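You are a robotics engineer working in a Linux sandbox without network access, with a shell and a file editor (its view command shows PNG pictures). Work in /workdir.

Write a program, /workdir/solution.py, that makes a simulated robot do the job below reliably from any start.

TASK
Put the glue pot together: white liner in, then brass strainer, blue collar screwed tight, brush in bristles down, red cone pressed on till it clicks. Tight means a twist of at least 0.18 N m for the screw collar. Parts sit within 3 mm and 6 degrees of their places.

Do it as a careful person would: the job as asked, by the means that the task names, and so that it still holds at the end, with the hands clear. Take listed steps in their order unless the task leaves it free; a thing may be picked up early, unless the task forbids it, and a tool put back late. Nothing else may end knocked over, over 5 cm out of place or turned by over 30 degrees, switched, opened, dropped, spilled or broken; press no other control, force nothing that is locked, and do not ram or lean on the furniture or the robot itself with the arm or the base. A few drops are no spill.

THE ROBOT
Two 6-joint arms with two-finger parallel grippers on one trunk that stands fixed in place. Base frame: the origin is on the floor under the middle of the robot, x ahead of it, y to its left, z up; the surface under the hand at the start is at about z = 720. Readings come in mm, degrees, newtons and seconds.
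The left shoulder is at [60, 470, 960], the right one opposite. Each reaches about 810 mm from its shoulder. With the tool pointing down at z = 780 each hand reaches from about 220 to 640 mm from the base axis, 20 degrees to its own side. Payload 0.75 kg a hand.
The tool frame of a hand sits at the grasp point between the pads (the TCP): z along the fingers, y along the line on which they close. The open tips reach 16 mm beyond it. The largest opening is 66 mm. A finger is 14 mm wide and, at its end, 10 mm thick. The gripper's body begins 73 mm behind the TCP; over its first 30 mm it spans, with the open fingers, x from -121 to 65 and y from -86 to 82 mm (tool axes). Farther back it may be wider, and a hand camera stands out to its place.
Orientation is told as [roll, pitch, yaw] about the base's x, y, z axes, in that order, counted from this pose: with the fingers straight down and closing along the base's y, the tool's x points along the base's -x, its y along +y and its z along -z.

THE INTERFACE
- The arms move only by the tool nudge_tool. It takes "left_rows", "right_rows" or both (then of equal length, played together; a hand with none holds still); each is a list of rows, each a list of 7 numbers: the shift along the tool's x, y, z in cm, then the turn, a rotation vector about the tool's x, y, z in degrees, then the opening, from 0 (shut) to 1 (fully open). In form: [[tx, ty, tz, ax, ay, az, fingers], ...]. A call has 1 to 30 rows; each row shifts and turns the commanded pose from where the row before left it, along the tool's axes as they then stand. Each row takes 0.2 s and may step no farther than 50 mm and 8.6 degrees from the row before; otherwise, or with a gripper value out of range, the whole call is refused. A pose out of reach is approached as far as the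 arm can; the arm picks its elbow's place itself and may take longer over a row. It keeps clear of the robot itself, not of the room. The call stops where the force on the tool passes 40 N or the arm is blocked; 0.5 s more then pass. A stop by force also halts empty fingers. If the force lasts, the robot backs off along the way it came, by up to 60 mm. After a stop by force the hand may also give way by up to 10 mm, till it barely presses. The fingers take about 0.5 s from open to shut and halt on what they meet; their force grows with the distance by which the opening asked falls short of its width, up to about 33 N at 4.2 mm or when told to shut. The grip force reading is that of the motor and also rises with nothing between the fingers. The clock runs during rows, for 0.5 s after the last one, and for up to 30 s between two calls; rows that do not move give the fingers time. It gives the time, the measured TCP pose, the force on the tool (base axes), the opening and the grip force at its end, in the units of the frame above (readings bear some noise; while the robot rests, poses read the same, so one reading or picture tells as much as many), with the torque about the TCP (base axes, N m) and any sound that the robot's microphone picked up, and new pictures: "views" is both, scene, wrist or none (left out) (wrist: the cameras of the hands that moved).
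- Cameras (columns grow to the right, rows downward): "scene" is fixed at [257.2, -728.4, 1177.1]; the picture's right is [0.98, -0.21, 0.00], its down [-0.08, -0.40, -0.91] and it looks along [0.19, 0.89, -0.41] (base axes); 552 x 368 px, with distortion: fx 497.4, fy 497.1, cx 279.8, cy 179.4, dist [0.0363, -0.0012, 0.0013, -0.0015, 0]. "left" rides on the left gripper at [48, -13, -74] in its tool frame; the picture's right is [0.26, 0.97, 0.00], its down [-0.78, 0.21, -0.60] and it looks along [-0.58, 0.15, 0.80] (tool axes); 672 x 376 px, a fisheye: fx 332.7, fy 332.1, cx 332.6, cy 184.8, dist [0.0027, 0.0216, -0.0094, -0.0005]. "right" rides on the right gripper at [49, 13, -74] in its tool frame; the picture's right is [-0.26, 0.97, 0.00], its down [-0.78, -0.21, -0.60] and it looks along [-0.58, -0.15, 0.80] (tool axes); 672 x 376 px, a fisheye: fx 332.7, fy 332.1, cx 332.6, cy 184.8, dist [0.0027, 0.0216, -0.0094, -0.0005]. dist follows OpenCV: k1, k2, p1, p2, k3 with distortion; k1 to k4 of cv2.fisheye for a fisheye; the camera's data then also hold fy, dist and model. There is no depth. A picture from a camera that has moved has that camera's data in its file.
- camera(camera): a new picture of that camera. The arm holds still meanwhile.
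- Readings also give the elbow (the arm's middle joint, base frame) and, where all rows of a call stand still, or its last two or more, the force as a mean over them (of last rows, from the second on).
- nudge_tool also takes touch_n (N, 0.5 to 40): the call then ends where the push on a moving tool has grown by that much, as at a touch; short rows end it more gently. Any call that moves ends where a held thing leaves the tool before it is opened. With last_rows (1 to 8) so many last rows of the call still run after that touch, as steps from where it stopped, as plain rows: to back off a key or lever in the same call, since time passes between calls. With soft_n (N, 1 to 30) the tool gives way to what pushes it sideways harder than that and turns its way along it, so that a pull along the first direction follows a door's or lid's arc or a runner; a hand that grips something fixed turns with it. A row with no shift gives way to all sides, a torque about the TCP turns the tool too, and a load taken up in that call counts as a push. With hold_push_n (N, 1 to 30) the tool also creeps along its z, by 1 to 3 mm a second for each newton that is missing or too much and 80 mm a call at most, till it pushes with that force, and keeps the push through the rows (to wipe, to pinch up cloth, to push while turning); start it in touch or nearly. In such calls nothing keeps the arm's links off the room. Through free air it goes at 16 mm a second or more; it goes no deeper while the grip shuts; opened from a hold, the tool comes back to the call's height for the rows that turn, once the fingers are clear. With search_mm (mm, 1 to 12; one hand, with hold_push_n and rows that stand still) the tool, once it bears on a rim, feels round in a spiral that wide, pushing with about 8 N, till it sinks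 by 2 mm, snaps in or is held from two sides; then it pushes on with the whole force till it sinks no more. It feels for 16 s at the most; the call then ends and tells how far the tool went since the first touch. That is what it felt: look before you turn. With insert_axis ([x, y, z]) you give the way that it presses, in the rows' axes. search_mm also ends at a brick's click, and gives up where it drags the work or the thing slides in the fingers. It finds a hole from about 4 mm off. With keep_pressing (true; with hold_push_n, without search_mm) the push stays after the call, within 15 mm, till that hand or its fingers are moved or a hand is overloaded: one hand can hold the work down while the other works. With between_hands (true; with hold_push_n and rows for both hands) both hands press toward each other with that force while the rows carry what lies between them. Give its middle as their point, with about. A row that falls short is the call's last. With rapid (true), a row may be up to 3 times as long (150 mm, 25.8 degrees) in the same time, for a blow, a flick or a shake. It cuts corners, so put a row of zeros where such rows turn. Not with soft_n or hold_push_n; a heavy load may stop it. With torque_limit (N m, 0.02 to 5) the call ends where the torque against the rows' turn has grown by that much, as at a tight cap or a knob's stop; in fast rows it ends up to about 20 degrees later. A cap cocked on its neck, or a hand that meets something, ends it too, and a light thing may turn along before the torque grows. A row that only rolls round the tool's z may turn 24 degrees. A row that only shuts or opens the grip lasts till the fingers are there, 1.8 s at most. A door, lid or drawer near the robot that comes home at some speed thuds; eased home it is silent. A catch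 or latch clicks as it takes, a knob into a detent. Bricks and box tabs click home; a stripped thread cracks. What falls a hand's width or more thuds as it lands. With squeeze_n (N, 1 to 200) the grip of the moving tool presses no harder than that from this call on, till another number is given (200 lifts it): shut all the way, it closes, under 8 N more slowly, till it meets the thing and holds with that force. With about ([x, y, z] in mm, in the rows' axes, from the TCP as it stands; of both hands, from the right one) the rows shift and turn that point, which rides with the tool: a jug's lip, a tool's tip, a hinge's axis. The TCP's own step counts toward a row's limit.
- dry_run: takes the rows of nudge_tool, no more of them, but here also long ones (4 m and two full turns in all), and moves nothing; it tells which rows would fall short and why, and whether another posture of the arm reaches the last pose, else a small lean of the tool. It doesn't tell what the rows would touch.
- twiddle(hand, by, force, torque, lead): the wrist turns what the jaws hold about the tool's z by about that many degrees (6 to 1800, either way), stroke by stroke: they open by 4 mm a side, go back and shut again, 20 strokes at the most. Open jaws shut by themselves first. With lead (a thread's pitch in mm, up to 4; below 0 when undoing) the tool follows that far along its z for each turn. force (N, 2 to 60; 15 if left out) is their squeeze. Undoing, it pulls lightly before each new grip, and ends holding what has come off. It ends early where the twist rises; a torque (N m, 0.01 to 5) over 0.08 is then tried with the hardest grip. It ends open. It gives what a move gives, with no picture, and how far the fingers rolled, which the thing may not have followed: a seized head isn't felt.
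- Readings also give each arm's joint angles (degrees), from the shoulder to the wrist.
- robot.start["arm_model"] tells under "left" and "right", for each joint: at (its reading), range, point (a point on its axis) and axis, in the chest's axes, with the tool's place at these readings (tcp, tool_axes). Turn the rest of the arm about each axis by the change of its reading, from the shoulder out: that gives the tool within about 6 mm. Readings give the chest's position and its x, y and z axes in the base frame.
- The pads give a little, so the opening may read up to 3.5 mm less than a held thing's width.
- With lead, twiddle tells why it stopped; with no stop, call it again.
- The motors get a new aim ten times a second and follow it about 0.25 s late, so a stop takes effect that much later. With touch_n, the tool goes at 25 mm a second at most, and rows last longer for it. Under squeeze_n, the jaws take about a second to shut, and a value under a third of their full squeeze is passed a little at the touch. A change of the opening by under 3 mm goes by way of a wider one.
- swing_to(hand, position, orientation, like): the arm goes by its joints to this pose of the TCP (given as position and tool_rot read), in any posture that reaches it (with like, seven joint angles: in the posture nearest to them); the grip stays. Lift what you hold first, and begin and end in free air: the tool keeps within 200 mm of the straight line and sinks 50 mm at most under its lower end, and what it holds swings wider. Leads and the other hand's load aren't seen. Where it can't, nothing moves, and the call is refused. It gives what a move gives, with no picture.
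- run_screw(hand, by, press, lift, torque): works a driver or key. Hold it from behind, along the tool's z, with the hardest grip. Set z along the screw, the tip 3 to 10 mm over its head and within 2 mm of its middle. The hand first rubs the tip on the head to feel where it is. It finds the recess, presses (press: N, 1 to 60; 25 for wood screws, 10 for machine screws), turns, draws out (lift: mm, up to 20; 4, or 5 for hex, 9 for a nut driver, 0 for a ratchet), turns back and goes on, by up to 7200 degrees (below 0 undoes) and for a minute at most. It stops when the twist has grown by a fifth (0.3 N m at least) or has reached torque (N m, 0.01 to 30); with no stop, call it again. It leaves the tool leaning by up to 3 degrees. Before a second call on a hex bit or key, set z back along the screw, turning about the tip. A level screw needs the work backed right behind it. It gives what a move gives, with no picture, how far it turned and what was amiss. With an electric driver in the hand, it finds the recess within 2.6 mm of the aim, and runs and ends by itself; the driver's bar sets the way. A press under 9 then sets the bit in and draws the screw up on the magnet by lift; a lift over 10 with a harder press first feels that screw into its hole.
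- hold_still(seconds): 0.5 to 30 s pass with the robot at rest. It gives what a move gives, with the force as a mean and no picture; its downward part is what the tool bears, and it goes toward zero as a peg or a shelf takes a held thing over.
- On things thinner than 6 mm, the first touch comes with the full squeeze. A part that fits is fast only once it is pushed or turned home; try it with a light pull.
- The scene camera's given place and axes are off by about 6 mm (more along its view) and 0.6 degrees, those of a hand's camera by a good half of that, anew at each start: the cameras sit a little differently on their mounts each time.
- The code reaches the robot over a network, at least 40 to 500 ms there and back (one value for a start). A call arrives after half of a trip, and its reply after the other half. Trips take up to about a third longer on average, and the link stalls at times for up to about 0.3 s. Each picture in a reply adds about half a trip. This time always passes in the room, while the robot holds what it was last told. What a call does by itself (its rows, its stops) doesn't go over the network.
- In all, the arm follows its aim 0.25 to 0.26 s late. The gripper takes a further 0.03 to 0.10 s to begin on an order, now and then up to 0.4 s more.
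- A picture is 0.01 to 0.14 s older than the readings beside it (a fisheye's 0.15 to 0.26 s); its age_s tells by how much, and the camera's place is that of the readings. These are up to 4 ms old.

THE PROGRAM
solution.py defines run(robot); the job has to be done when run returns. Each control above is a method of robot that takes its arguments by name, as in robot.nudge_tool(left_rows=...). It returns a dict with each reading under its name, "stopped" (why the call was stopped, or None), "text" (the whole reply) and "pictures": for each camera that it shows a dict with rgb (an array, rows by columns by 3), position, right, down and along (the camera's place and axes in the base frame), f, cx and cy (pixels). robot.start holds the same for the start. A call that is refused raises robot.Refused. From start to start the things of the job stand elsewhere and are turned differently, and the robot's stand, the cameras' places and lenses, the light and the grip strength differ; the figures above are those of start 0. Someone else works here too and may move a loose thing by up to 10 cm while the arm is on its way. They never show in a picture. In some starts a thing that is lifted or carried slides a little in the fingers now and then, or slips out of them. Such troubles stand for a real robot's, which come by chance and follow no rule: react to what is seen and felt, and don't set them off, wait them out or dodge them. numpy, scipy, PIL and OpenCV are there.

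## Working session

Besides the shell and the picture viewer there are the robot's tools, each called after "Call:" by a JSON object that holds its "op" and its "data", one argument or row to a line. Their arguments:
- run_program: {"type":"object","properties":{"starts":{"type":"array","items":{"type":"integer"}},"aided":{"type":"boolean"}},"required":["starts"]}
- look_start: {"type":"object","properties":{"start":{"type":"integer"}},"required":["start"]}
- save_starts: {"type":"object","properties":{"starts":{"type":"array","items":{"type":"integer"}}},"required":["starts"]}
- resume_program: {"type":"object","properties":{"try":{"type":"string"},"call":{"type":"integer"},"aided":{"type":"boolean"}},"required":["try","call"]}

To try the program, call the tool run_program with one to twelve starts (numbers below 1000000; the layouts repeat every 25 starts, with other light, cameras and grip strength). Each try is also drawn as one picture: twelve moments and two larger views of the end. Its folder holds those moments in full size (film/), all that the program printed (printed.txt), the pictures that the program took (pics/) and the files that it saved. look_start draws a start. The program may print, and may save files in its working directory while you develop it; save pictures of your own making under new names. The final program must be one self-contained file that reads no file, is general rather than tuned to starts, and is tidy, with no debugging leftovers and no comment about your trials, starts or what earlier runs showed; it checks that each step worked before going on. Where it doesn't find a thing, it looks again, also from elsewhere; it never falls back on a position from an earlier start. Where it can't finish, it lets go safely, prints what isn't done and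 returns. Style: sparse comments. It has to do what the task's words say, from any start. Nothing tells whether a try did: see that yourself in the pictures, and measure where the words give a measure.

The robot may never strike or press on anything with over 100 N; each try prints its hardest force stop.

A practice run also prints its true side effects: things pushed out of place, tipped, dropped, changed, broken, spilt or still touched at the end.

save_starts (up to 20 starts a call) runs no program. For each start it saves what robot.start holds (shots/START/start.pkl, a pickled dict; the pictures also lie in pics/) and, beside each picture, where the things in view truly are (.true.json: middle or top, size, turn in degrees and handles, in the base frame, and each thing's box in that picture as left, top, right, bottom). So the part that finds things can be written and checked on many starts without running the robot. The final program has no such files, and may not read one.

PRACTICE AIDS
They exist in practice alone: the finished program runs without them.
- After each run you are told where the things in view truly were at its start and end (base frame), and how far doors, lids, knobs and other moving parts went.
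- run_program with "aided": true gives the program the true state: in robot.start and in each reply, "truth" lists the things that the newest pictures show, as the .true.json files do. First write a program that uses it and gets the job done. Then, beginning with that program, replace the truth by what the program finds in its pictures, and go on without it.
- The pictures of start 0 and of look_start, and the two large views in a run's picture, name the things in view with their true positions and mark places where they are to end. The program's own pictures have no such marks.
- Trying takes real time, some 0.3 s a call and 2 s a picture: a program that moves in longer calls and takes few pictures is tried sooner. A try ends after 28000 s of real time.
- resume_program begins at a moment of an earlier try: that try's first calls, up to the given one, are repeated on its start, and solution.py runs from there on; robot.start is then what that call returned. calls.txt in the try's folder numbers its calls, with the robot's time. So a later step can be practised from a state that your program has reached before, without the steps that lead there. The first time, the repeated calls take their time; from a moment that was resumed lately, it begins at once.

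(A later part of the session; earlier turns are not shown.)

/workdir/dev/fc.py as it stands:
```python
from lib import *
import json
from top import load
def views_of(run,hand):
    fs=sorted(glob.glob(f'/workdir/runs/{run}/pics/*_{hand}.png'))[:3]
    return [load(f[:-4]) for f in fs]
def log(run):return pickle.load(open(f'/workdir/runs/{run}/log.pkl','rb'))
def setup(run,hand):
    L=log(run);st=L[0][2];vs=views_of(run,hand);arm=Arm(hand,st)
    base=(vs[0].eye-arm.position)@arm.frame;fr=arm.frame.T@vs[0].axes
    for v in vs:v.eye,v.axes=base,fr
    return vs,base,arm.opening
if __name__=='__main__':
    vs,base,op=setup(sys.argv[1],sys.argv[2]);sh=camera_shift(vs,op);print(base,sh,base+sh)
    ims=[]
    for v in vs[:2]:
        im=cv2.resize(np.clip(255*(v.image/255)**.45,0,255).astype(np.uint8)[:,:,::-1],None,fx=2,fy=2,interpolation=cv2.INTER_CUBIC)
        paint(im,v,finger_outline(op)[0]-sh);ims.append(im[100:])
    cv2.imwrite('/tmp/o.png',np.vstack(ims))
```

```bash
cd /workdir && cat src/e_rig.py
```

```text
def leaning(heading, tilt):
    """Tool axes with the fingers down, leant by tilt towards the heading."""
    return rot([0, 0, heading]) @ rot([0, -tilt, 0]) @ DOWN


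def eased(count):
    return (1 - np.cos(np.pi * np.arange(1, count + 1) / count)) / 2


class Rig:
    """Moves the hands by their true poses and keeps the world up to date."""
    REACH = 592

    def __init__(self, robot):
        self.robot = robot
        self.arms = {hand: Arm(hand, robot.start) for hand in HANDS}
        self.world = World(self.arms, robot.start)
        self.latched = False

    def read(self, reply):
        for hand, arm in self.arms.items():
            position, frame = arm.position, arm.frame
            arm.read(reply)
            self.world.moved(hand, np.linalg.norm(np.r_[arm.position - position, 3 * rotvec(frame.T @ arm.frame)]))
        for word in re.findall(r"\w+", " ".join(re.findall(r"heard:(.*)", reply["text"]))):
            self.latched = word in ("snap", "click") or (self.latched and word != "pop")

    def pictures(self, *cameras):
        hands = [hand for hand in HANDS if hand in cameras]
        views = "wrist" if "scene" not in cameras else "both" if hands else "scene"
        rows = {hand + "_rows": self.arms[hand].rest(1) for hand in hands or HANDS}
        reply = self.robot.nudge_tool(views=views, **rows)
        self.read(reply)
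        return [View(camera, reply["pictures"][camera]) for camera in cameras]

    def look(self, *cameras, wanted=()):
        views = self.pictures(*cameras)
        self.world.absorb(views, wanted)
        return views

    def play(self, hand, rows, **options):
        """Plays the rows, and returns why they were cut short, if they were."""
        for first in range(0, len(rows), 30):
            reply = self.robot.nudge_tool(**{hand + "_rows": rows[first:first + 30]}, **options)
            self.read(reply)
            if reply["stopped"] or "out of reach" in reply["text"]:
                self.arms[hand].resume()
                return reply["stopped"] or "out of reach"
        return None

    def follow(self, hand, path):
        arm = self.arms[hand]
        stop = self.play(hand, arm.follow(path) + arm.rest(1))
        if stop:
            raise Trouble(stop)

    def grip(self, hand, opening):
        arm = self.arms[hand]
        arm.grip = float(np.clip(opening / 66, 0, 1))
        self.play(hand, arm.rest(2))

    def line(self, hand, start, end, pace, q):
        """Joint angles along the straight way between two poses."""
        shift, turn = end[0] - start[0], rotvec(end[1] @ start[1].T)
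        path = []
        for share in eased(1 + int(1.5 * np.linalg.norm(np.r_[shift, 5 * turn]) / pace)):
            frame = rot(share * turn) @ start[1]
            q = self.world.joints_for(hand, self.within_reach(hand, start[0] + share * shift, frame), frame, q)
            path.append(q)
        return path

    def within_reach(self, hand, position, frame):
        chain = self.arms[hand].chain
        out = position + frame @ chain.wrist - chain.shoulder
        excess = np.hypot(*out[:2]) - np.sqrt(max((self.REACH + 8) ** 2 - out[2] ** 2, 0))
        return position - max(excess, 0) * unit(out * [1, 1, 0])

    def shift(self, hand, position, frame, pace=8):
        self.follow(hand, self.line(hand, self.world.pose(hand)[:2], (position, frame), pace, self.arms[hand].q))

    def rise(self, hand, height):
        position, frame, _ = self.world.pose(hand)
        self.shift(hand, position + height * UP, frame, 12)

    def hop(self, hand, position, frame):
        """Comes down on the pose from above, each joint from the same side every time, so that its play is taken up."""
        world, q = self.world, self.arms[hand].q
        end = world.joints_for(hand, position, frame, q)
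        descent = end - world.joints_for(hand, self.within_reach(hand, position + 18 * UP, frame), frame, end)
        top = end - np.where(descent < -0.1, -1, 1) * np.maximum(np.abs(descent), 0.3 + 1.5 * Arm.SLACK)
        count = 3 + int(np.abs(top - q).max() / 3)
        self.follow(hand, [*(q + eased(count)[:, None] * (top - q)), *(top + eased(4)[:, None] * (end - top))])

    def press(self, hand, force, way, **options):
        """Pushes straight down, for long enough to go this far."""
        arm, down = self.arms[hand], [float(v) for v in -self.world.pose(hand)[1][2]]
        self.play(hand, arm.rest(min(30, 6 + int(way / 3))), hold_push_n=force, insert_axis=down, **options)
        arm.resume()

    def roll(self, hand, turn, pace, **options):
        """Turns the tool about its own axis, and tells whether the torque has stopped it."""
        arm, count = self.arms[hand], int(np.ceil(abs(turn) / pace))
        stop = self.play(hand, [[0, 0, 0, 0, 0, float(turn / count), arm.grip]] * count, **options)
        arm.resume()
        if stop and "torque" not in stop:
            raise Trouble(stop)
        return bool(stop)

    def outline(self, hand):
        """Points on the hand and on what it holds, in the tool frame."""
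        points = hand_points(max(self.arms[hand].opening, 66 * self.arms[hand].grip))
        for name in self.world.carried_by(hand):
            node = self.world.nodes[name]
            points = np.vstack([points, SHAPES[name].hull @ node.frame.T + node.base])
        return points

    def obstacles(self, spared=()):
        world = self.world
        return [(SHAPES[name], *world.pose(name)[:2]) for name in world.things()
                if name not in spared and world.carrier(name) not in HANDS]

    @staticmethod
    def clearance(points, obstacles, gap=60.0):
        for shape, base, frame in obstacles:
            near = points[np.abs(points - base).max(1) < 180]
            if len(near):
                gap = min(gap, shape.distance((near - base) @ frame).min())
        return gap

    def headroom(self, points):
        """The gap to the table and to the machine, which grows taller towards its back."""
        height, chart = points[:, 2] - self.world.pose("table")[0][2], self.world.chart
        margin = chart.margin(points, machine=True) if chart else np.zeros(len(points))
        return min(4 * height.min() + 2, np.maximum(margin, height - 120 - np.clip(-60 - margin, 0, 60)).min())

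    def withdraw(self, hand):
        """Lifts the hand till it is free to move sideways and to shut its fingers."""
        for _ in range(3):
            position, frame, _ = self.world.pose(hand)
            points, obstacles = np.vstack([self.outline(hand), hand_points(0)]) @ frame.T + position, self.obstacles()
            height = next((h for h in range(0, 100, 5) if self.clearance(points + h * UP, obstacles) > 10), 100)
            if not height:
                return
            self.rise(hand, height + 8)

    def travel(self, hand, position, frame):
        """Goes up, across and down to the pose, no higher than it takes to stay clear of everything."""
        world, arm = self.world, self.arms[hand]
        start, points, obstacles = world.pose(hand)[:2], self.outline(hand), self.obstacles()
        origin, axes = world.pose(other(hand))[:2]
        neighbour = cKDTree(self.outline(other(hand)) @ axes.T + origin)

        def gap(q):
            at, axes, _ = arm.chain.forward(q + world.offsets(hand))
            placed = points @ axes.T + at
            return min(self.clearance(placed, obstacles), self.headroom(placed),
                       neighbour.query(placed[::5], distance_upper_bound=100)[0].min() - 15)

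        best, margin = None, -np.inf
        for level in min(start[0][2], position[2]) + np.arange(0, 260, 20):
            above, beyond = ((np.r_[p[:2], max(p[2], level)], f) for p, f in (start, (position, frame)))
            rise = self.line(hand, start, above, 25, arm.q) if level > start[0][2] else [arm.q]
            top = world.joints_for(hand, self.within_reach(hand, *beyond), frame)
            sink = self.line(hand, beyond, (position, frame), 25, top) if level > position[2] else []
            count = 2 + int(np.abs((top - rise[-1]) * [1, 1, 1, 0.6, 0.6, 0.3]).max() / 2.5)
            across = list(rise[-1] + eased(count)[:, None] * (top - rise[-1]))
            if best and arm.chain.room(across) < 0:
                break
            least = min(map(gap, across[::2] + [top]))
            if least > margin + 1:
                best, margin = rise + across + sink, least
            if margin > (40 if world.carried_by(hand) else 25):
                break
        if margin < 5:
            raise Trouble(f"there is no free way for the {hand} hand")
        self.follow(hand, best)

    def strain(self, hand, position, frame, rise, leeway=0):
        """How awkward a pose is that has to be left straight upwards; infinite if it is impossible."""
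        chain = self.arms[hand].chain
        stretch = max(chain.stretch(position + height * UP, frame) for height in (0, rise))
        if stretch > self.REACH + leeway:
            return np.inf
        low, high = (chain.posture(position + height * UP, frame) for height in (0, rise))
        room, bend = chain.room([low, high]), min(abs(low[4]), abs(high[4]))
        if room < 2.5 or bend < 14 - leeway or low[4] * high[4] < 0 or np.abs(low - high).max() > 50:
            return np.inf
        return (0.25 * max(stretch - 550, 0) + 0.5 * max(28 - bend, 0) + 4 * max(8 - room, 0)
                + 0.08 * abs(low[3]) + 0.03 * abs(low[5]))
```

```bash
cd /workdir && cat src/g_job.py
```

```text
class Job:
    """The steps of the job. Each reads from the world's state what is to be done, so any can be tried again."""

    def __init__(self, robot):
        self.rig = Rig(robot)
        self.world, self.planner = self.rig.world, Planner(self.rig)
        self.start = {camera: View(camera, picture) for camera, picture in robot.start["pictures"].items()}
        self.turned, self.resists = 0.0, False
        self.lost, self.tries = None, 0

    def survey(self):
        """Finds the things, the table, and each hand's camera against its fingers."""
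        rig, world, scene = self.rig, self.world, self.start["scene"]
        world.absorb([scene, *(self.start[hand] for hand in HANDS)])
        charted = [scene]
        for hand, arm in sorted(rig.arms.items(), key=lambda item: item[1].side * item[1].position[1]):
            views, openings = [self.start[hand]], [arm.opening]
            for opening, (x, y, z), heading, tilt in ((53, (330, 300, 1050), 0, -35), (38, (370, 200, 990), -40, 0)):
                arm.grip = opening / 66
                with suppress(Trouble):
                    rig.travel(hand, np.array([x, y * arm.side, z]), leaning(heading * arm.side, tilt))
                views += rig.pictures(hand)
                openings.append(arm.opening)
            world.see_fingers(hand, [copy(view) for view in views], openings)
            world.absorb(views[1:], SHAPES)
            arm.grip = 1.0
            with suppress(Trouble):
                self.stand_by(hand)
            charted += views[1:] + rig.look(hand, wanted=SHAPES)
        if "pot" not in world.nodes:
            self.find("pot")
        scene.eye, scene.axes, _ = world.pose("scene camera")
        world.chart = Chart(world.pose("table")[0][2])
        world.chart.add(charted, rig.obstacles())

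    def stand_by(self, hand):
        """Takes the hand out of the way, with its camera on the pot or else on the middle of the table."""
        side = self.rig.arms[hand].side
        pot = self.world.pose("pot")[0] if "pot" in self.world.nodes else PATCHES.mean(0)
        position = np.array([360, side * max(370, side * pot[1] + 300), 990])
        towards = pot + 50 * UP - position
        tilt = np.clip(np.arctan2(np.hypot(*towards[:2]) + 60, 60 - towards[2]) / RAD - 38, 0, 25)
        if np.linalg.norm(self.world.pose(hand)[0] - position) > 40:
            self.rig.travel(hand, position, leaning(bearing(towards), tilt))

    def spot(self, name, *cameras):
        """Looks for a thing, and for any part that it may have knocked over."""
        world, views = self.world, self.rig.look(*cameras, wanted=[name])
        for part in ORDER:
            if part != name and world.carrier(part) == "table" and not world.shows(part):
                world.seek(views, part)
        return views

    def overlook(self, place):
        """Takes a hand's camera over a place on the table, and returns that hand."""
        rig, world = self.rig, self.world
        hand = min(HANDS, key=lambda hand: (world.carried_by(hand), -rig.arms[hand].side * place[1]))
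        frame = leaning(bearing(place - rig.arms[hand].chain.shoulder), 0)
        self.stand_by(other(hand))
        rig.travel(hand, rig.within_reach(hand, place + frame @ [90, 0, -230], frame), frame)
        return hand

    def find(self, name):
        """Looks for a thing from where the hands are, and then over one patch of the table after another."""
        self.lost = None
        if name != "pot":
            self.world.forget(name)
            self.world.upset.add(name)
        self.spot(name, *HANDS, "scene")
        last = min((arm.position for arm in self.rig.arms.values()), key=lambda position: position[2])
        patches = sorted(PATCHES, key=lambda patch: np.linalg.norm(patch - last))
        while not self.world.shows(name):
            if not patches:
                raise GiveUp(f"the {name} is nowhere to be seen")
            with suppress(Trouble):
                self.spot(name, self.overlook(patches.pop(0)), "scene")

    def reconsider(self, name):
        """Looks at a thing for which no way was found, and at its surroundings, each time from another side."""
        rig, world = self.rig, self.world
        hand = self.overlook(world.pose(name)[0] + rot([0, 0, 140 * self.tries]) @ [40, 0, 0])
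        world.chart.add(self.spot(name, hand), rig.obstacles())
        if not world.shows(name):
            self.lost = name

    def expect(self, name, place, *cameras, axis=UP):
        """Makes sure that a thing still is about where and how it was."""
        rig, world = self.rig, self.world
        rig.look(*cameras, wanted=[name])
        if not world.shows(cameras[0]):
            world.unsettle()
        if not (world.shows(name) and world.shows(cameras[0])):
            rig.look(*HANDS, "scene", wanted=[name])
        if not world.shows(name):
            self.lost = name
            raise Trouble(f"the {name} does not show")
        base, frame, _ = world.pose(name)
        if np.linalg.norm(base - place) > 15 or angle(frame[:, 2], axis) > 20:
            raise Trouble(f"the {name} has moved")

    def has_slipped(self, name):
        return self.rig.arms[self.world.carrier(name)].opening < 0.5 * PARTS[name].width

    def has_swung(self, name, held):
        return angle(held[1], self.held(name)[1]) > 15

    def check_hold(self, name):
        if self.has_slipped(name):
            raise Trouble(f"the {name} has slipped out")

    def recover(self):
        """Gets the hands free after a step has failed, and lets what has fallen come to rest."""
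        rig, world = self.rig, self.world
        for hand, arm in rig.arms.items():
            for name in filter(self.has_slipped, world.carried_by(hand)):
                world.forget(name)
                arm.grip = 1.0
                rig.play(hand, arm.rest(25))
            rig.withdraw(hand)

    def miss(self, hand, pose, point):
        """How far a point of the tool is off its goal, across and in height, and how far the tool leans."""
        (position, frame), (at, axes, _) = pose, self.world.pose(hand)
        miss = position + frame @ point - at - axes @ point
        return np.array([np.hypot(*miss[:2]), abs(miss[2]), np.hypot(*rotvec(frame @ axes.T)[:2])])

    def settle(self, hand, goal, point, tolerance, look):
        """Corrects the hand until this point of the tool is over its goal, and about as high."""
        for attempt in range(8):
            allowed = (tolerance + 0.2 * attempt) * np.array([1, 3, 0.8])
            self.rig.hop(hand, *goal())
            miss = self.miss(hand, goal(), point)
            if attempt and miss[1] > 10:
                raise Trouble(f"something is in the way of the {hand} hand")
            if (miss < allowed).all():
                look()
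                if (self.miss(hand, goal(), point) < allowed + [0.3, 1, 0.2]).all():
                    return
        raise Trouble(f"the {hand} hand does not settle")

    def seize(self, name, hand, held, near):
        """Comes down on the thing, square to the line on which the fingers close, and shuts them on it."""
        rig, world = self.rig, self.world
        (base, frame, _), way = world.pose(name), UP - near[2, 1] * near[:, 1]

        def goal(height):
            foot, axes, _ = world.pose(name)
            return holding_pose(held, foot + height * way / way[2], axes[:, 2], near)

        def look():
            self.expect(name, base, hand, axis=frame[:, 2])

        self.stand_by(other(hand))
        top = max((SHAPES[part].hull @ world.pose(part)[1][2]).max() + world.pose(part)[0][2]
                  for part in [name, *world.carried_by(name)])
        above = top + 18 - goal(0)[0][2] - near[2] @ GRIP
        rig.arms[hand].grip = wide_open(name) / 66
        position, axes = goal(above + 20)
        rig.travel(hand, rig.within_reach(hand, position - 70 * axes[:, 2] * [1, 1, 0], axes), axes)
        look()
        self.settle(hand, lambda: goal(above), GRIP, 1.5, look)
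        rig.shift(hand, *goal(0))
        look()
        rig.play(hand, rig.arms[hand].rest(1))  # a fresh reading, since the arm sags while it waits
        for _ in range(2):
            across, height, _ = self.miss(hand, goal(0), GRIP)
            if (across > 2.2 or height > 3) and max(across, height) < 8:
                rig.hop(hand, *goal(0))
        if max(self.miss(hand, goal(0), GRIP)[:2]) > 6:
            raise Trouble(f"the fingers do not get round the {name}")
        rig.grip(hand, 0)
        if not 0.6 * PARTS[name].width < rig.arms[hand].opening < PARTS[name].width + 9:
            rig.grip(hand, wide_open(name))
            raise Trouble(f"the fingers have missed the {name}")

    def pick(self, name, hand, held, near):
        self.seize(name, hand, held, near)
        self.world.hand_over(name, hand, [1.5, 1, 1.5, 1.5, 2, 1.5])
        self.rig.rise(hand, 25)
        self.rig.look(hand)

    def let_go(self, name, hand):
        self.rig.grip(hand, wide_open(name))
        self.rig.withdraw(hand)

    def put_down(self, name, hand):
        """Sets a held part down in a free place: by sight, or by feel if it does not show in the hand."""
        rig, world = self.rig, self.world

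        def goal(height):
            return holding_pose(self.held(name), base + height * UP, axis, near)

        for _ in range(3):
            held = self.held(name)
            (base, axis), near = self.planner.stopover(name, hand, held)
            rig.travel(hand, *goal(50))
            rig.look(hand)
            self.check_hold(name)
            if not self.has_swung(name, held):
                break
        if world.shows(name):
            self.settle(hand, lambda: goal(5), self.held(name)[0], 3, lambda: None)
        rig.press(hand, 4, 8 if world.shows(name) else 70)
        self.check_hold(name)
        world.set_down(name, *world.pose(name)[:2], 4)
        self.let_go(name, hand)
        rig.look(hand, wanted=[name])

    def held(self, name):
        node = self.world.nodes[name]
        return node.base, node.frame[:, 2]

    def seating(self, name):
        """How far the part is above its seat and off the pot's axis, and how far it leans."""
        base, frame, _ = self.world.relative(name, "pot")
        middle = base + 0.6 * SHAPES[name].height * frame[:, 2]
        return base[2] - PARTS[name].seat, np.hypot(*middle[:2]), angle(frame[:, 2], UP)

    def sink(self, name, hand):
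        """Lets the part down into the pot, and feels its way where it is held up."""
        before, feel = np.inf, {}
        for force in (5, 6, 7, 7, 7):
            height = self.seating(name)[0]
            stuck = height > before - 3
            if height < 14 or (stuck and feel):
                return
            before, feel = height, {"search_mm": min(4 + self.tries, 8)} if stuck else {}
            self.rig.press(hand, force, height, **feel)

    def insert(self, name, hand, near):
        rig, world, part = self.rig, self.world, PARTS[name]
        place, held = world.pose("pot")[0], self.held(name)

        def goal(height):
            base, frame, _ = world.pose("pot")
            return holding_pose(self.held(name), base + height * frame[:, 2], frame[:, 2], near)

        def look():
            self.check_hold(name)
            self.expect("pot", place, hand, other(hand))
            if not world.shows(name):
                self.lost = name
                raise Trouble(f"the {name} does not show in the hand")
            if self.has_swung(name, held):
                raise Trouble(f"the {name} has swung in the fingers")

        def settle(height, tolerance):
            self.settle(hand, lambda: goal(height), self.held(name)[0], tolerance, look)

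        self.stand_by(other(hand))
        rig.travel(hand, *goal(part.mouth + 30))
        look()
        settle(part.mouth + 7, 2 if name == "cone" else 1.1)
        if name == "brush":
            rig.shift(hand, *goal(part.seat + 22))
            settle(part.seat + 2.5, 0.7)
        elif name == "cone":
            rig.shift(hand, *goal(part.seat + 34))
            settle(part.seat + 14, 0.9)
            rig.press(hand, 5, 16)
        else:
            self.sink(name, hand)
        look()
        height, offset, _ = self.seating(name)
        if height > 0.75 * (part.mouth - part.seat) or offset > 10:
            rig.shift(hand, *goal(part.mouth + 15))
            world.loosen(name, [2] * 6)
            raise Trouble(f"the {name} does not go in")
        loose = {"collar": THREAD, "cone": 1.5}.get(name, 0)
        world.put(name, "pot", (part.seat + loose) * UP, np.eye(3),
                  [2, 2, 1, 0.3, 0.3, 0.1] if name == "brush" else [0.8, 0.8, 1.5, 0.7, 0.7, 0.1])
        self.let_go(name, hand)

    def deliver(self, name):
        hand = self.world.carrier(name)
        self.check_hold(name)
        cost, near = self.planner.at_pot(name, hand, self.held(name))
        if cost < np.inf:
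            self.insert(name, hand, near)
        else:
            self.put_down(name, hand)

    def slide_pot(self):
        """Slides the pot to where a hand can stand straight over it."""
        rig, world, spared = self.rig, self.world, self.world.stack()
        name, base = "collar" if "collar" in spared else "pot", world.pose("pot")[0]
        way = self.planner.pot_place() - base
        costs = sum(self.planner.costs(name, (world.pose(name)[0] + shift, UP), spared) for shift in (0, way))
        hand, held, near = self.planner.choose(name, costs, spared)
        self.seize(name, hand, held, near)
        position, axes, _ = world.pose(hand)
        try:
            rig.shift(hand, position + way, axes, 4)
        finally:
            world.set_down("pot", base + world.pose(hand)[0] - position, np.eye(3), 4)
            self.let_go(name, hand)
        self.expect("pot", base + way, hand, other(hand))

    def hover(self, hand, point, height, frame, tolerance):
        """Brings this point of the tool onto the pot's axis, this high above the pot's foot."""
        place = self.world.pose("pot")[0]

        def goal(higher=0):
            return self.world.pose("pot")[0] + (height + higher) * UP - frame @ point, frame

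        def look():
            self.expect("pot", place, hand, other(hand))

        self.stand_by(other(hand))
        self.rig.travel(hand, self.rig.within_reach(hand, *goal(15)), frame)
        self.settle(hand, goal, point, tolerance, look)
        return goal

    def stroke(self, hand, undo):
        """Turns the collar by most of a turn while pressing the pot down. Returns the twist that it then bears."""
        rig, world, arm = self.rig, self.world, self.rig.arms[hand]
        top = PARTS["collar"].seat + self.seating("collar")[0] + SHOULDER
        middle = arm.chain.senses[5] * arm.chain.posture(world.pose("pot")[0] + top * UP, DOWN)[5]
        heading = middle + (-160 if undo else 160)
        arm.grip = 1.0
        goal = self.hover(hand, np.array([0, 0, 16]), top + 7, leaning(heading, 0), 1.0)
        rig.shift(hand, *goal(-28))
        rig.grip(hand, 0)
        before, twists = arm.q[5], [0.0]
        try:
            if abs(arm.opening - PARTS["collar"].width) > 5:
                raise Trouble("the fingers have missed the collar")
            if undo:
                rig.roll(hand, -min(self.turned + 40, 300), 8, hold_push_n=3)
            else:
                quick = np.clip(850 - self.turned, 0, 300)
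                stop = quick and rig.roll(hand, quick, 10, hold_push_n=8, torque_limit=0.2)
                stop = stop or (quick < 300 and rig.roll(hand, 300 - quick, 4, hold_push_n=8, torque_limit=0.2))
                while stop and len(twists) < 16 and twists[-1] < 0.4:
                    rig.roll(hand, 1, 0.5, hold_push_n=8)
                    twists.append(arm.twist)
        finally:
            turn = arm.chain.senses[5] * (arm.q[5] - before)
            self.turned = max(0.0, self.turned + turn)
            world.nodes["collar"].base[2] -= PITCH * turn / 360
            world.loosen("collar", [0.2, 0.2, 1, 0.5, 0.5, 0])
            world.loosen("pot", [1.5, 1.5, 0, 0, 0, 0])
            self.let_go("collar", hand)
        return max(twists[-1] - 0.1, np.mean(twists[-3:]))

    def tighten(self, hand):
        """Tells whether the collar is down and tight, or else goes on with it. If it resists early, it is undone."""
        height, _, lean = self.inspect("collar")
        if self.resists and height < 2.5 and lean < 4:
            return True
        if height > THREAD + 5 or lean > 12:
            self.retake("collar")
        else:
            self.resists = self.stroke(hand, undo=self.resists) > 0.27
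        return False

    def retake(self, name):
        self.tries += 1
        (base, frame, _), spared = self.world.pose(name), self.world.stack()
        costs = self.planner.costs(name) + self.planner.costs(name, (base, frame[:, 2]), spared)
        self.pick(name, *self.planner.choose(name, costs, spared))

    def push_home(self, name, force):
        """Presses on the part's top with the fingertips."""
        rig, world, shape = self.rig, self.world, SHAPES[name]
        pot, top = world.pose("pot")[0], PARTS[name].seat + self.seating(name)[0] + shape.height
        poses = [(hand, leaning(bearing(pot - arm.chain.shoulder), tilt))
                 for tilt in range(0, 50, 10) for hand, arm in rig.arms.items()]
        hand, frame = min(poses, key=lambda pose: rig.strain(pose[0], pot + (top + 20) * UP, pose[1], 20)
                          + angle(pose[1][:, 2], -UP))
        rig.arms[hand].grip = (10 if name == "cone" else 2 * shape.radius - 12) / 66
        self.hover(hand, np.array([3 + 5 * (frame[2, 0] < -0.1), 0, 16]), top + 7, frame, 1.2)
        rig.press(hand, force, 30)
        world.loosen(name, [0.5, 0.5, 3, 1, 1, 0])
        rig.rise(hand, 30)

    def inspect(self, name):
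        """Looks at a part on the pot, if need be with both hands out of the way."""
        rig, world = self.rig, self.world
        rig.look(*HANDS, wanted=["pot", name])
        if not world.shows(name):
            for hand in HANDS:
                self.stand_by(hand)
            rig.look(*HANDS, "scene", wanted=["pot", name])
        if not world.shows(name):
            self.lost = name
            raise Trouble(f"the {name} does not show on the pot")
        return self.seating(name)

    def seat(self, name):
        """Checks a part on the pot, and mends what is amiss. Tells whether nothing was."""
        height, offset, lean = self.inspect(name)
        sits = abs(height) < 2.2 and offset < min(1.7 + 0.3 * self.tries, 2.6) and lean < 4
        if sits and (name != "cone" or self.rig.latched):
            return True
        if name == "brush" or lean > 15 or (self.tries > 2 and height > 8):
            self.retake(name)
        else:
            self.tries += 1
            self.push_home(name, min(12 + 4 * self.tries, 28) if name == "cone" else 8)
        return False

    def advance(self, name):
        """Takes the next step with a part, and tells whether it now sits as it should."""
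        world = self.world
        for thing in ("pot", *ORDER):
            if (hand := world.carrier(thing)) in HANDS and (thing != name or thing == self.lost):
                self.put_down(thing, hand)
            if thing not in world.nodes or thing == self.lost:
                self.find(thing)
        carrier = world.carrier(name)
        hand = self.planner.upright_hand(world.pose("pot")[0], 7 if carrier == "pot" else 0)
        if carrier in HANDS:
            self.deliver(name)
        elif name == "collar" and not hand:
            self.slide_pot()
        elif carrier == "table" and self.tries > 1:
            self.pick(*self.planner.clearing_pickup(name))
        elif carrier == "table":
            self.pick(name, *self.planner.pickup(name))
        else:
            return self.tighten(hand) if name == "collar" else self.seat(name)
        return False

    def fit(self, name):
        self.tries, self.rig.latched, failure = 0, False, None
        for _ in range(30):
            try:
                if failure:
                    self.recover()
                if isinstance(failure, NoWay):
                    self.reconsider(failure.thing)
                failure = None
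                if self.advance(name):
                    return
            except Trouble as trouble:
                print(f"With the {name}: {trouble}.")
                self.tries, failure = self.tries + 1, trouble
            if self.tries > 8:
                break
        raise GiveUp(f"the {name} does not get into its place")

    def leave(self, hand):
        """Puts down what the hand still holds, and takes it clear."""
        self.recover()
        for name in self.world.carried_by(hand):
            self.put_down(name, hand)
        self.stand_by(hand)


def run(robot):
    job, left = Job(robot), list(ORDER)
    try:
        job.survey()
        while left:
            job.fit(left[0])
            left.pop(0)
    except Exception as reason:
        print(f"Giving up: {reason}.")
    for hand in sorted(HANDS, key=lambda hand: job.world.pose(hand)[0][2]):
        try:
            job.leave(hand)
        except Exception as reason:
            print(f"The {hand} hand is not clear: {reason}.")
    print("Not done: " + ", ".join(left) + "." if left else "The glue pot is put together.")
```

```bash
cd /workdir && cat src/d_world.py
```

```text
# How far a thing may shift and turn: on the pot, on something under it, and in the fingers.
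SETTLED, PROPPED = [2, 2, 8, 3, 3, 0], [5, 5, 8, 6, 6, 0]
SLID, SWUNG = [5, 2, 6, 3, 8, 3], [20, 1, 20, 3, 40, 3]


class Node:
    """A pose that is reckoned from that of its carrier."""

    def __init__(self, block, carrier, base, frame):
        self.block, self.carrier, self.base, self.frame = block, carrier, base, frame


class World:
    """A Kalman filter for the errors of arms and cameras and for the poses of the things."""
    ARM_SPREAD = [1.5] * 6 + [0.01, 0.7, 0.7, 2, 2, 0.01]
    WANDER = np.array([0.6] * 3 + [0.15] * 3)
    NAMES = ["table", "scene camera", "left camera", "right camera", *SHAPES]
    SIZE = 36 + 6 * len(NAMES)

    def __init__(self, arms, start):
        self.arms, self.nodes, self.seen, self.round = arms, {}, {}, 0
        self.blocks = {hand: slice(18 * k, 18 * k + 18) for k, hand in enumerate(HANDS)}
        self.errors, self.spread = np.zeros(36), np.zeros((self.SIZE, self.SIZE))
        self.chart, self.upset = None, set()
        self.put("table", None, TABLE * UP, np.eye(3), [0.01, 0.01, 3, 0.05, 0.05, 0.01])
        view = View("scene", start["pictures"]["scene"])
        self.put("scene camera", None, view.eye, view.axes, [7] * 3 + [0.7] * 3)
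        for hand, arm in arms.items():
            self.spread[self.blocks[hand], self.blocks[hand]] = np.diag(np.r_[self.ARM_SPREAD, self.WANDER] ** 2)
            view = View(hand, start["pictures"][hand])
            self.put(hand + " camera", hand, (view.eye - arm.position) @ arm.frame, arm.frame.T @ view.axes,
                     [4] * 3 + [0.4] * 3)

    def put(self, name, carrier, base, frame, sigmas):
        first = 36 + 6 * self.NAMES.index(name)
        block = slice(first, first + 6)
        self.nodes[name] = Node(block, carrier, np.array(base, float), frame)
        self.spread[block], self.spread[:, block] = 0, 0
        self.loosen(name, sigmas)

    def loosen(self, name, sigmas):
        block = self.nodes[name].block
        self.spread[block, block] += np.diag(np.square(sigmas))

    def hand_over(self, name, carrier, sigmas):
        (base, frame, _), (origin, axes, _) = self.pose(name), self.pose(carrier)
        self.put(name, carrier, (base - origin) @ axes, axes.T @ frame, sigmas)

    def set_down(self, name, base, frame, doubt):
        """Notes that the thing rests on the table about here."""
        shape, axis = SHAPES[name], frame[:, 2]
        place, lies = (base + axis * shape.height / 2) * [1, 1, 0], abs(axis[2]) < 0.7
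        frame = shape.lying(bearing(axis)) if lies else np.eye(3) if axis[2] > 0 else DOWN
        self.put(name, "table", shape.resting(place, frame), frame,
                 [doubt, doubt] + ([1, 2, 2, 20] if lies else [0.1] * 4))

    def forget(self, name):
        self.nodes.pop(name, None)
        self.seen.pop(name, None)

    def carrier(self, name):
        return self.nodes[name].carrier if name in self.nodes else None

    def things(self):
        return [name for name in SHAPES if name in self.nodes]

    def carried_by(self, carrier):
        return [name for name in self.things() if self.carrier(name) == carrier]

    def stack(self):
        return ["pot", *self.carried_by("pot")]

    def pose(self, name):
        """Position and axes, and how the filter's state shifts and turns them."""
        effect = np.zeros((6, self.SIZE))
        if name is None:
            return np.zeros(3), np.eye(3), effect
        if name in HANDS:
            arm, (offset, flex, wander) = self.arms[name], self.errors[self.blocks[name]].reshape(3, 6)
            moments = arm.chain.weight_moments(arm.q)
            position, frame, jacobian = arm.chain.forward(arm.q + offset + flex * moments)
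            effect[:, self.blocks[name]] = np.hstack([jacobian, jacobian * moments, np.eye(6)])
            return position + wander[:3], rot(wander[3:]) @ frame, effect
        node = self.nodes[name]
        origin, axes, effect = self.pose(node.carrier)
        effect = carried(axes @ node.base) @ effect
        effect[:, node.block] += turned(axes)
        return origin + axes @ node.base, axes @ node.frame, effect

    def relative(self, name, to):
        """Like pose, but as seen from another node and in its axes."""
        (base, frame, effect), (origin, axes, own) = self.pose(name), self.pose(to)
        return (base - origin) @ axes, axes.T @ frame, turned(axes.T) @ (effect - carried(base - origin) @ own)

    def doubt(self, name, to):
        effect = self.relative(name, to)[2]
        return effect @ self.spread @ effect.T

    def offsets(self, hand):
        return self.errors[self.blocks[hand]][:6]

    def joints_for(self, hand, position, frame, near=None):
        """The joint readings at which the tool truly has this pose."""
        chain, (offset, flex, wander) = self.arms[hand].chain, self.errors[self.blocks[hand]].reshape(3, 6)
        near = chain.posture(position, frame) if near is None else near + offset
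        q, miss = chain.inverse(position - wander[:3], rot(-wander[3:]) @ frame, near)
        if miss > 1:
            raise Trouble(f"the {hand} hand cannot reach that far")
        return q - offset - flex * chain.weight_moments(q - offset)

    def moved(self, hand, distance):
        block = slice(self.blocks[hand].stop - 6, self.blocks[hand].stop)
        keep = np.exp(-distance / 200 - 0.04 * min(distance, 1))
        self.errors[block] *= keep
        self.spread[block] *= keep
        self.spread[:, block] *= keep
        self.spread[block, block] += np.diag((1 - keep ** 2) * self.WANDER ** 2)
        for name in self.carried_by(hand):
            self.loosen(name, np.sqrt(min(distance, 100) / 100) * np.array([0.3, 0.1, 0.3, 0.3, 0.6, 0.3]))

    def fuse(self, observe):
        total = np.zeros(self.SIZE)
        for _ in range(3):
            miss, effect, noise = observe()
            gain = np.linalg.solve(effect @ self.spread @ effect.T + noise, effect @ self.spread).T
            step = gain @ (miss + effect @ total) - total
            total += step
            self.errors += step[:36]
            for node in self.nodes.values():
                node.base, node.frame = node.base + step[node.block][:3], rot(step[node.block][3:]) @ node.frame
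        keep = np.eye(self.SIZE) - gain @ effect
        self.spread = keep @ self.spread @ keep.T + gain @ noise @ gain.T

    def surprise(self, observe):
        miss, effect, noise = observe()
        return np.sqrt(miss @ np.linalg.solve(effect @ self.spread @ effect.T + noise, miss))

    def measure(self, sighting):
        """The sighting as a measurement of the thing's pose from the camera."""
        view, axes = sighting.view, turned(sighting.view.axes)
        base, axis = (sighting.base - view.eye) @ view.axes, sighting.frame[:, 2] @ view.axes
        noise = np.linalg.inv(axes.T @ sighting.information @ axes + 1e-4 * np.eye(6))
        rest = noise @ axes.T @ sighting.gradient
        noise = noise * 0.05 * (2 + sighting.count / 12) / sighting.match ** 2
        noise[:3, :3] += np.outer(base, base) * 0.003 ** 2 + np.eye(3) * (0.1 ** 2 + 0.0006 ** 2 * base @ base)
        noise[3:, 3:] += np.eye(3) * 0.2 ** 2

        def observe():
            at, frame, effect = self.relative(sighting.name, view.camera + " camera")
            return np.r_[base - at, rotvec(turn_onto(frame[:, 2], axis))] + rest, effect, noise
        return observe

    def see_fingers(self, hand, views, openings):
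        """Finds the camera's place on its hand from pictures of the empty fingers."""
        camera = self.nodes[hand + " camera"]
        for view in views:
            view.eye, view.axes = camera.base, camera.frame
        tips = (FINGER_TIP - camera.base - camera_shift(views, openings)) @ camera.frame

        def observe():
            at, _, effect = self.relative(hand, hand + " camera")
            lever = FINGER_TIP @ self.nodes[hand + " camera"].frame
            return tips - at - lever, (carried(lever) @ effect)[:3], np.diag([0.3, 0.4, 0.8]) ** 2
        self.fuse(observe)

    def aim_view(self, view):
        view.eye, view.axes, _ = self.pose(view.camera + " camera")
        view.hands = [(FINGERS if hand == view.camera else FINGERS + BODY, *self.pose(hand)[:2], arm.opening)
                      for hand, arm in self.arms.items()]

    def sighting(self, view, name, base, frame):
        others = [(SHAPES[thing], *self.pose(thing)[:2]) for thing in self.things() if thing != name]
        return Sighting(view, name, base, frame, [o for o in others if may_hide(o[1], base, view.eye)])

    def track(self, view, name, slack=None):
        """Fits the thing near its expected pose; slack widens the search, in its carrier's axes."""
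        (base, frame, _), axes = self.pose(name), turned(view.axes)
        spread = axes @ self.doubt(name, view.camera + " camera") @ axes.T + np.diag([0.4] * 3 + [0.5] * 3) ** 2
        if slack is not None:
            axes = turned(self.pose(self.nodes[name].carrier)[1])
            spread = spread + axes @ np.diag(np.square(slack)) @ axes.T
        ray, distance = unit(base - view.eye), np.linalg.norm(base - view.eye)
        across = square_to(ray)
        reach = 3 * np.sqrt(np.linalg.eigvalsh(across @ spread[:3, :3] @ across.T)[-1])
        if reach / distance * view.focal[0] < 6:
            return self.sighting(view, name, base, frame).fit(4 * spread)
        depths = min(int(2 * np.sqrt(ray @ spread[:3, :3] @ ray) / (0.04 * distance)), 4)
        guesses = [self.sighting(view, name, base + 0.04 * distance * k * ray, frame).slide(across, reach)
                   for k in range(-depths, depths + 1)]
        return max(guesses, key=lambda s: s.promise).fit(4 * spread)

    def search(self, view, name, fallen):
        """Looks for the thing anywhere on the table: standing, or also lying and upside down."""
        shape, height, level, found = SHAPES[name], self.pose("table")[0][2], np.eye(3)[:2], []

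        def places(upright):
            return candidates(view, name, height, upright, self.chart)

        def guess(place, frame, reach):
            return self.sighting(view, name, shape.resting(place, frame), frame).slide(level, reach)

        for place, frame in product(places(True), (np.eye(3), DOWN)[:1 + fallen]):
            found.append(guess(place, frame, 16).fit(np.diag([10, 10, 10, 3, 3, 1.0]) ** 2))
        for place in places(False) if fallen else ():
            guesses = [guess(place, shape.lying(heading), 0.4 * shape.height + 5) for heading in range(0, 360, 15)]
            for sighting in sorted(guesses, key=lambda s: -s.promise)[:4]:
                found.append(sighting.fit(np.diag([10, 10, 5, 5, 5, 10.0]) ** 2, (8, 6, 4, 3, 2, 2)))
        return [s for s in found if not self.chart or self.chart.margin(s.middle()) > -15]

    def accept(self, sighting, observe, *slacks):
        """Takes the sighting in. If it is clear but surprising, the thing has moved: by one slack after the other."""
        for slack in slacks:
            if sighting.sure() and self.surprise(observe) > 4.2:
                self.loosen(sighting.name, slack)
        if self.surprise(observe) > (6 if sighting.sure() else 4.2):
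            return False
        self.fuse(observe)
        self.seen[sighting.name] = self.seen[sighting.view.camera] = self.round
        return True

    def regain(self, doubtful):
        """Betters the sighting of a thing that may have slid or swung between the fingers."""
        view, name = doubtful.view, doubtful.name
        (base, frame, _), (position, axes, _) = self.pose(name), self.pose(self.carrier(name))
        guesses = [self.sighting(view, name, position + turn @ (base - position), turn @ frame).slide(axes.T[::2], 18)
                   for turn in (rot(swing * axes[:, 1]) for swing in range(-48, 49, 8))]
        spread = turned(axes) @ np.diag([5, 2, 5, 3, 8, 3.0]) ** 2 @ turned(axes).T
        best = max((guess.fit(spread, (8, 6, 4, 3, 2, 2)) for guess in sorted(guesses, key=lambda s: -s.promise)[:4]),
                   key=lambda s: s.match * (s.count >= 40))
        best = best if best.match > doubtful.match + 0.05 else doubtful
        # Close up, glare may hide either the inner rims or the colour.
        if best.count > 150:
            best.least_match, best.least_colour = (0.55, 0.3) if best.colour > 0.3 else (0.7, 0.05)
        return best

    def locate(self, view, name, wanted):
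        """The best sighting of the thing in the view, if it is any good."""
        self.aim_view(view)
        carrier = self.carrier(name)
        found = [self.track(view, name)] if carrier else []
        if carrier == view.camera and not found[0].sure():
            found = [self.regain(found[0])]
        elif carrier == "pot" and wanted and not found[0].sure():
            found.append(self.track(view, name, SETTLED))
        elif not carrier or carrier == "table" and not found[0].sure() and (wanted or found[0].count >= 40):
            found += [] if name in self.upset else self.search(view, name, False)
        return max((s for s in found if s.fair()), key=lambda s: s.match + s.sure(), default=None)

    def relocate(self, sighting, observe):
        """Takes in the sighting of a thing on the table, which may be new, or have been moved or upset."""
        name, spread, nodes = sighting.name, self.spread.copy(), dict(self.nodes)
        if name not in nodes or self.surprise(observe) > 4.2:
            self.set_down(name, sighting.base, sighting.frame, 80)
        if not self.accept(sighting, observe, *([] if name == "pot" else [PROPPED])) and name in nodes:
            self.spread, self.nodes = spread, nodes

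    def occupied(self, point, name):
        """Whether the point lies inside a thing other than this one."""
        poses = {thing: self.pose(thing) for thing in self.things() if thing not in (name, "holder")}
        return any(SHAPES[thing].distance((point - base) @ frame) < 0 for thing, (base, frame, _) in poses.items())

    def search_pot(self, view, name):
        """Looks for a part that may have dropped into the pot, or be caught askew in its mouth."""
        part, spread = PARTS[name], np.diag([5, 5, 8, 8, 8, 1.0]) ** 2
        mouth, level = self.pose("pot")[0] + part.mouth * UP, np.eye(3)[:2]
        frames = [np.eye(3)] + [rot([0, 0, h]) @ rot([0, lean, 0]) for h, lean in product(range(0, 360, 45), (16, 32))]
        guesses = [self.sighting(view, name, mouth - depth * frame[:, 2], frame).slide(level, 10)
                   for frame in frames for depth in np.arange(part.mouth - part.seat, -5, -12)]
        found = [guess.fit(spread, (8, 6, 4, 3, 2, 2)) for guess in sorted(guesses, key=lambda s: -s.promise)[:8]]
        return [s for s in found if s.colour > 0.5]

    def support(self, sighting, views):
        """How much of all the pictures a pose explains. One picture alone may leave open how a rim is tilted."""
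        total = sighting.evidence()
        for view in views:
            if view is not sighting.view:
                check = self.sighting(view, sighting.name, sighting.base, sighting.frame)
                check.slide(square_to(sighting.base - view.eye), 10).fit(np.diag([3, 3, 3, 1.5, 1.5, 1.5]) ** 2)
                total += max(check.evidence(), 0) * (check.colour > 0.3)
        return total * (1.25 if sighting.sure() else 1)

    def seek(self, views, name):
        """Looks for a thing that may have fallen, and takes the pose that the pictures bear out best."""
        fallen, caught = [], []
        for view in views:
            self.aim_view(view)
            fallen += self.search(view, name, True) + ([self.track(view, name)] if name in self.nodes else [])
            caught += self.search_pot(view, name) if name in self.upset else []
        found = caught + [s for s in fallen if not self.occupied(s.middle(), name)]
        # A small outline may match by chance; in a large one, glare may hide the inner rims.
        for sighting in found:
            sighting.least_match = np.interp(sighting.count, (120, 220), (0.78, 0.55))
        best = max(filter(Sighting.fair, found), key=lambda s: self.support(s, views), default=None)
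        if best and best.sure():
            self.upset.add(name)
            if best in caught:
                self.put(name, None, best.base, best.frame, [0] * 6)
                self.hand_over(name, "pot", [3, 3, 5, 3, 3, 0.1])
                self.accept(best, self.measure(best))
            else:
                self.relocate(best, self.measure(best))

    def unsettle(self):
        for block in self.blocks.values():
            self.spread[block, block] += np.diag(np.r_[self.ARM_SPREAD, self.WANDER] ** 2)
        self.loosen("scene camera", [7] * 3 + [0.7] * 3)
        for name in self.carried_by("table"):
            self.loosen(name, [10, 10, 0, 0, 0, 0])

    def absorb(self, views, wanted=()):
        """Takes in what the views show. Where several things seem to have moved at once, the camera is off."""
        self.round += 1
        for name in self.carried_by("table"):
            self.loosen(name, [0.1, 0.1, 0, 0, 0, 0])
        for name in wanted:
            if name in self.upset and self.carrier(name) in (None, "table"):
                self.seek(views, name)
        for view in views:
            strays = []
            for name in sorted(SHAPES, key=lambda name: self.carrier(name) not in HANDS):
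                sighting, carrier = self.locate(view, name, name in wanted), self.carrier(name)
                if not sighting:
                    continue
                observe = self.measure(sighting)
                if not carrier:
                    self.relocate(sighting, observe)
                elif carrier != "table":
                    self.accept(sighting, observe, *([SETTLED] if carrier == "pot" else [SLID, SWUNG]))
                elif not self.accept(sighting, observe) and sighting.sure():
                    strays.append((sighting, observe))
            if len(strays) > 1:
                self.unsettle()
            for stray in sorted(strays, key=lambda stray: self.surprise(stray[1])):
                self.relocate(*stray)

    def shows(self, name):
        """Whether the last look has shown this thing, or has shown this camera anything."""
        return self.seen.get(name) == self.round
```

```bash
cd /workdir && cat dev/z_dev.py; echo ------; cat dev/replay.py | head -70; echo ------; cat dev/z_far.py; echo -----; cat dev/ed.py; echo; ls runs/045_start166 | head; ls shots | head -40 | tr '\n' ' '
```

```text
# ---- development wrapper ----
import pickle, time, traceback, os, sys
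cv2.setNumThreads(1)
np.set_printoptions(suppress=True, precision=1, linewidth=220)
_NAMES = {'glue pot': 'pot', 'liner': 'liner', 'strainer': 'strainer', 'pot brush': 'brush', 'screw collar': 'collar', 'cone cap': 'cone', 'brush holder': 'holder'}
_LOG = []
_T = {}
_OUT = open('debug.txt', 'w')
_print = print


def print(*a):
    _print(*a, file=_OUT, flush=True)
    if sys.exc_info()[0] and not issubclass(sys.exc_info()[0], (Trouble, GiveUp)): _print(traceback.format_exc(), file=_OUT, flush=True); _print('UNEXPECTED', sys.exc_info()[0])
    if not str(a[0]).startswith(('#', '  ', 'cam ', 'PLAN', 'STEP')): _print(*a)


class _P(pickle.Pickler):
    def persistent_id(s, o):
        if isinstance(o, type) and globals().get(o.__name__) is o: return o.__name__
        if isinstance(o, _Spy): return 'ROBOT'


def _save(job):
    start, job.start = job.start, None
    _P(open(f'state{len(_LOG) - 1}.pkl', 'wb')).dump(job)
    job.start = start
    print('  STATE', len(_LOG) - 1)


def _load(path, robot):
    class U(pickle.Unpickler):
        def persistent_load(s, k): return robot if k == 'ROBOT' else globals()[k]
    return U(open(path, 'rb')).load()


def _strip(r):
    r = dict(r)
    r['pictures'] = {c: {k: v for k, v in p.items() if k != 'rgb'} for c, p in (r.get('pictures') or {}).items()}
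    return r


class _Spy:
    def __init__(s, robot):
        s.robot, s.start, s.Refused, s.n = robot, robot.start, robot.Refused, 0
        _LOG.append(('start', {}, _strip(robot.start)))

    def __getattr__(s, m):
        def call(**kw):
            r = getattr(s.robot, m)(**kw)
            s.n += 1
            _LOG.append((m, kw, _strip(r)))
            for t in r.get('truth') or []:
                if t['name'] in _NAMES: _T[_NAMES[t['name']]] = (s.n, t)
            extra = [l for l in r['text'].split('\n') if l and not l.startswith(('left_', 'right_', 'chest', 'time')) and 'joints allow' not in l and 'camera' not in l]
            if 'views' not in kw:
                h = kw.get('hand') or ('left' if 'left_rows' in kw else 'right')
                opts = ' '.join(f'{k[:6]}={v}' for k, v in kw.items() if not k.endswith('_rows') and k not in ('hand', 'insert_axis'))
                print(f"#{s.n} t{r['time']} {m[:5]} {h[0]} n{len(kw.get(h + '_rows', []))} {opts or ''} p{np.array(r[h + '_position'])} F{np.array(r[h + '_wrist_force'])} Tz{r[h + '_wrist_torque'][2]} op{r[h + '_opening']}/{r[h + '_finger_force']} {extra or ''}")
            elif extra: print(f'#{s.n}', extra)
            return r
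        return call


def _wrap(cls, name, before=None, after=None):
    f = getattr(cls, name)

    def g(self, *a, **k):
        if before: before(self, *a, **k)
        out = f(self, *a, **k)
        if after: after(self, out, *a, **k)
        return out
    setattr(cls, name, g)


_S = []
_wrap(World, 'accept', before=lambda w, s, o, *slacks: _S.append(f"{s.view.camera[0]}:{s.name[:3]}({s.count},{s.match:.2f},{w.surprise(o):.1f})"))
_wrap(World, 'unsettle', before=lambda w: _S.append('UNSETTLE'))
_wrap(World, 'relocate', before=lambda w, s, o: s.name in w.nodes and _S.append(f'STRAY{w.surprise(o):.1f}'))


def _after_absorb(w, out, views, wanted=()):
    print('    see', f'#{len(_LOG) - 1}', ' '.join(_S)); _S.clear()
    line = []
    for n in w.things():
        node = w.nodes[n]
        b, f, _ = w.pose(n)
        if node.carrier in HANDS or n == 'pot' or n in wanted and len(wanted) < 3 or n in w.carried_by('pot')[-1:]:
            t = ''
            if n in _T and _T[n][0] == len(_LOG) - 1:
                tt = _T[n][1]; t = f" T{(np.array(tt['centre']) - b - f[:, 2] * SHAPES[n].height / 2)}t{tt['tilt']}y{tt['yaw']:.0f}"
            rel = ''
            if node.carrier in HANDS:
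                rel = f" in{node.base}{node.frame[:, 2] / RAD}"
                if 'pot' in w.nodes and np.linalg.norm(b[:2] - w.pose('pot')[0][:2]) < 30: rel += f" pot{b - w.pose('pot')[0]}"
            if node.carrier == 'pot': rel = f" at{node.base}"
            line.append(f"{n[:3]}{'*' if w.shows(n) else '?'}{b}{f[:2, 2] / RAD}{rel}{t}")
    print('       ', ' | '.join(line))


_wrap(World, 'absorb', after=_after_absorb)
_wrap(World, 'see_fingers', before=lambda w, h, *a: print('cam before', w.nodes[h + ' camera'].base), after=lambda w, o, h, *a: print('cam after', w.nodes[h + ' camera'].base))
_wrap(Planner, 'choose', after=lambda j, out, n, c, *a, grasps=GRASPS: print('PLAN', n, out[0], 'grasp', grasps[c.argmin() % len(grasps)], 'cost', round(c.min()), 'heading', round(bearing(-out[2][:, 0]))))
_wrap(Job, 'miss', after=lambda j, out, *a: print('    miss', np.array(out)))
_wrap(Job, 'seating', after=lambda j, out, n: print('    seating', n, np.array(out)))
for _m in 'find pick put_down insert slide_pot stroke push_home'.split():
    _wrap(Job, _m, before=lambda j, *a, _m=_m, **k: print('STEP', _m, *[x for x in a if isinstance(x, str)]))
_wrap(Job, 'advance', after=lambda j, *a, **k: _save(j))
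_run = run


def run(robot):
    t0 = time.time()
    spy = _Spy(robot)
    try:
        globals().get('_experiment', _run)(spy)
    except Exception:
        print(traceback.format_exc())
    print('real', round(time.time() - t0), 'cpu', round(time.process_time()), 'calls', spy.n)
    pickle.dump(_LOG, open('log.pkl', 'wb'))
------
from fc import *
class Replay:
    """feeds the logged replies back"""
    Refused=RuntimeError
    def __init__(s,run):
        s.L=log(run);s.n=0;fs={c:iter(sorted(glob.glob(f'/workdir/runs/{run}/pics/*_{c}.png'))) for c in('left','right','scene')}
        s.files=[{c:next(fs[c]) for c in l[2]['pictures']} for l in s.L];s.start=s.get(0)
    def get(s,n):
        r=dict(s.L[n][2]);r['pictures']={c:dict(p,rgb=cv2.imread(s.files[n][c])[:,:,::-1]) for c,p in r['pictures'].items()};return r
def survey_world(run,upto=12):
    R=Replay(run);rig=Rig(R);w=rig.world;st=[View(c,R.start['pictures'][c]) for c in('scene','right','left')];w.absorb(st);kept=[st[0]]
    for n in range(1,upto+1):
        r=R.get(n);rig.read(r);vs=[View(c,p) for c,p in r['pictures'].items()]
        if vs:w.absorb(vs,SHAPES);kept+=vs
    st[0].eye,st[0].axes,_=w.pose('scene camera')
    return rig,kept
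------


def _experiment(robot):
    fit = Job.fit

    def far_place(self):
        pot, obstacles = self.world.pose("pot")[0], self.rig.obstacles(self.world.stack())
        ways = [rot([0, 0, heading])[:, 0] * 75 for heading in range(0, 360, 10)]
        ways = [w for w in ways if self.upright_hand(pot + w, -6) and self.world.chart.margin(pot + w) > 45]
        return pot + max(ways, key=lambda w: min(self.rig.clearance(SHAPES["pot"].hull + pot + s * w, obstacles) for s in (0.3, 0.6, 1.1)))

    def my_fit(self, name):
        if name == 'collar':
            Planner.pot_place = far_place
            self.slide_pot()
        return fit(self, name)
    Job.fit = my_fit
    _run(robot)
-----
def sub(path,a,b):
    path='/workdir/src/'+path
    s=open(path).read(); assert s.count(a)==1,(path,a,s.count(a)); open(path,'w').write(s.replace(a,b))
def between(path,a,b,new):
    path='/workdir/src/'+path
    s=open(path).read(); assert s.count(a)==1,(path,a,s.count(a)); i=s.index(a); j=s.index(b,i+1) if b else len(s)
    open(path,'w').write(s[:i]+new+s[j:])

calls.txt
debug.txt
film
film.png
log.pkl
pics
printed.txt
solution.py
state101.pkl
state112.pkl
0 1 10 11 12 13 14 15 16 17 18 19 2 20 21 22 23 24 3 4 5 6 7 8 9 
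```

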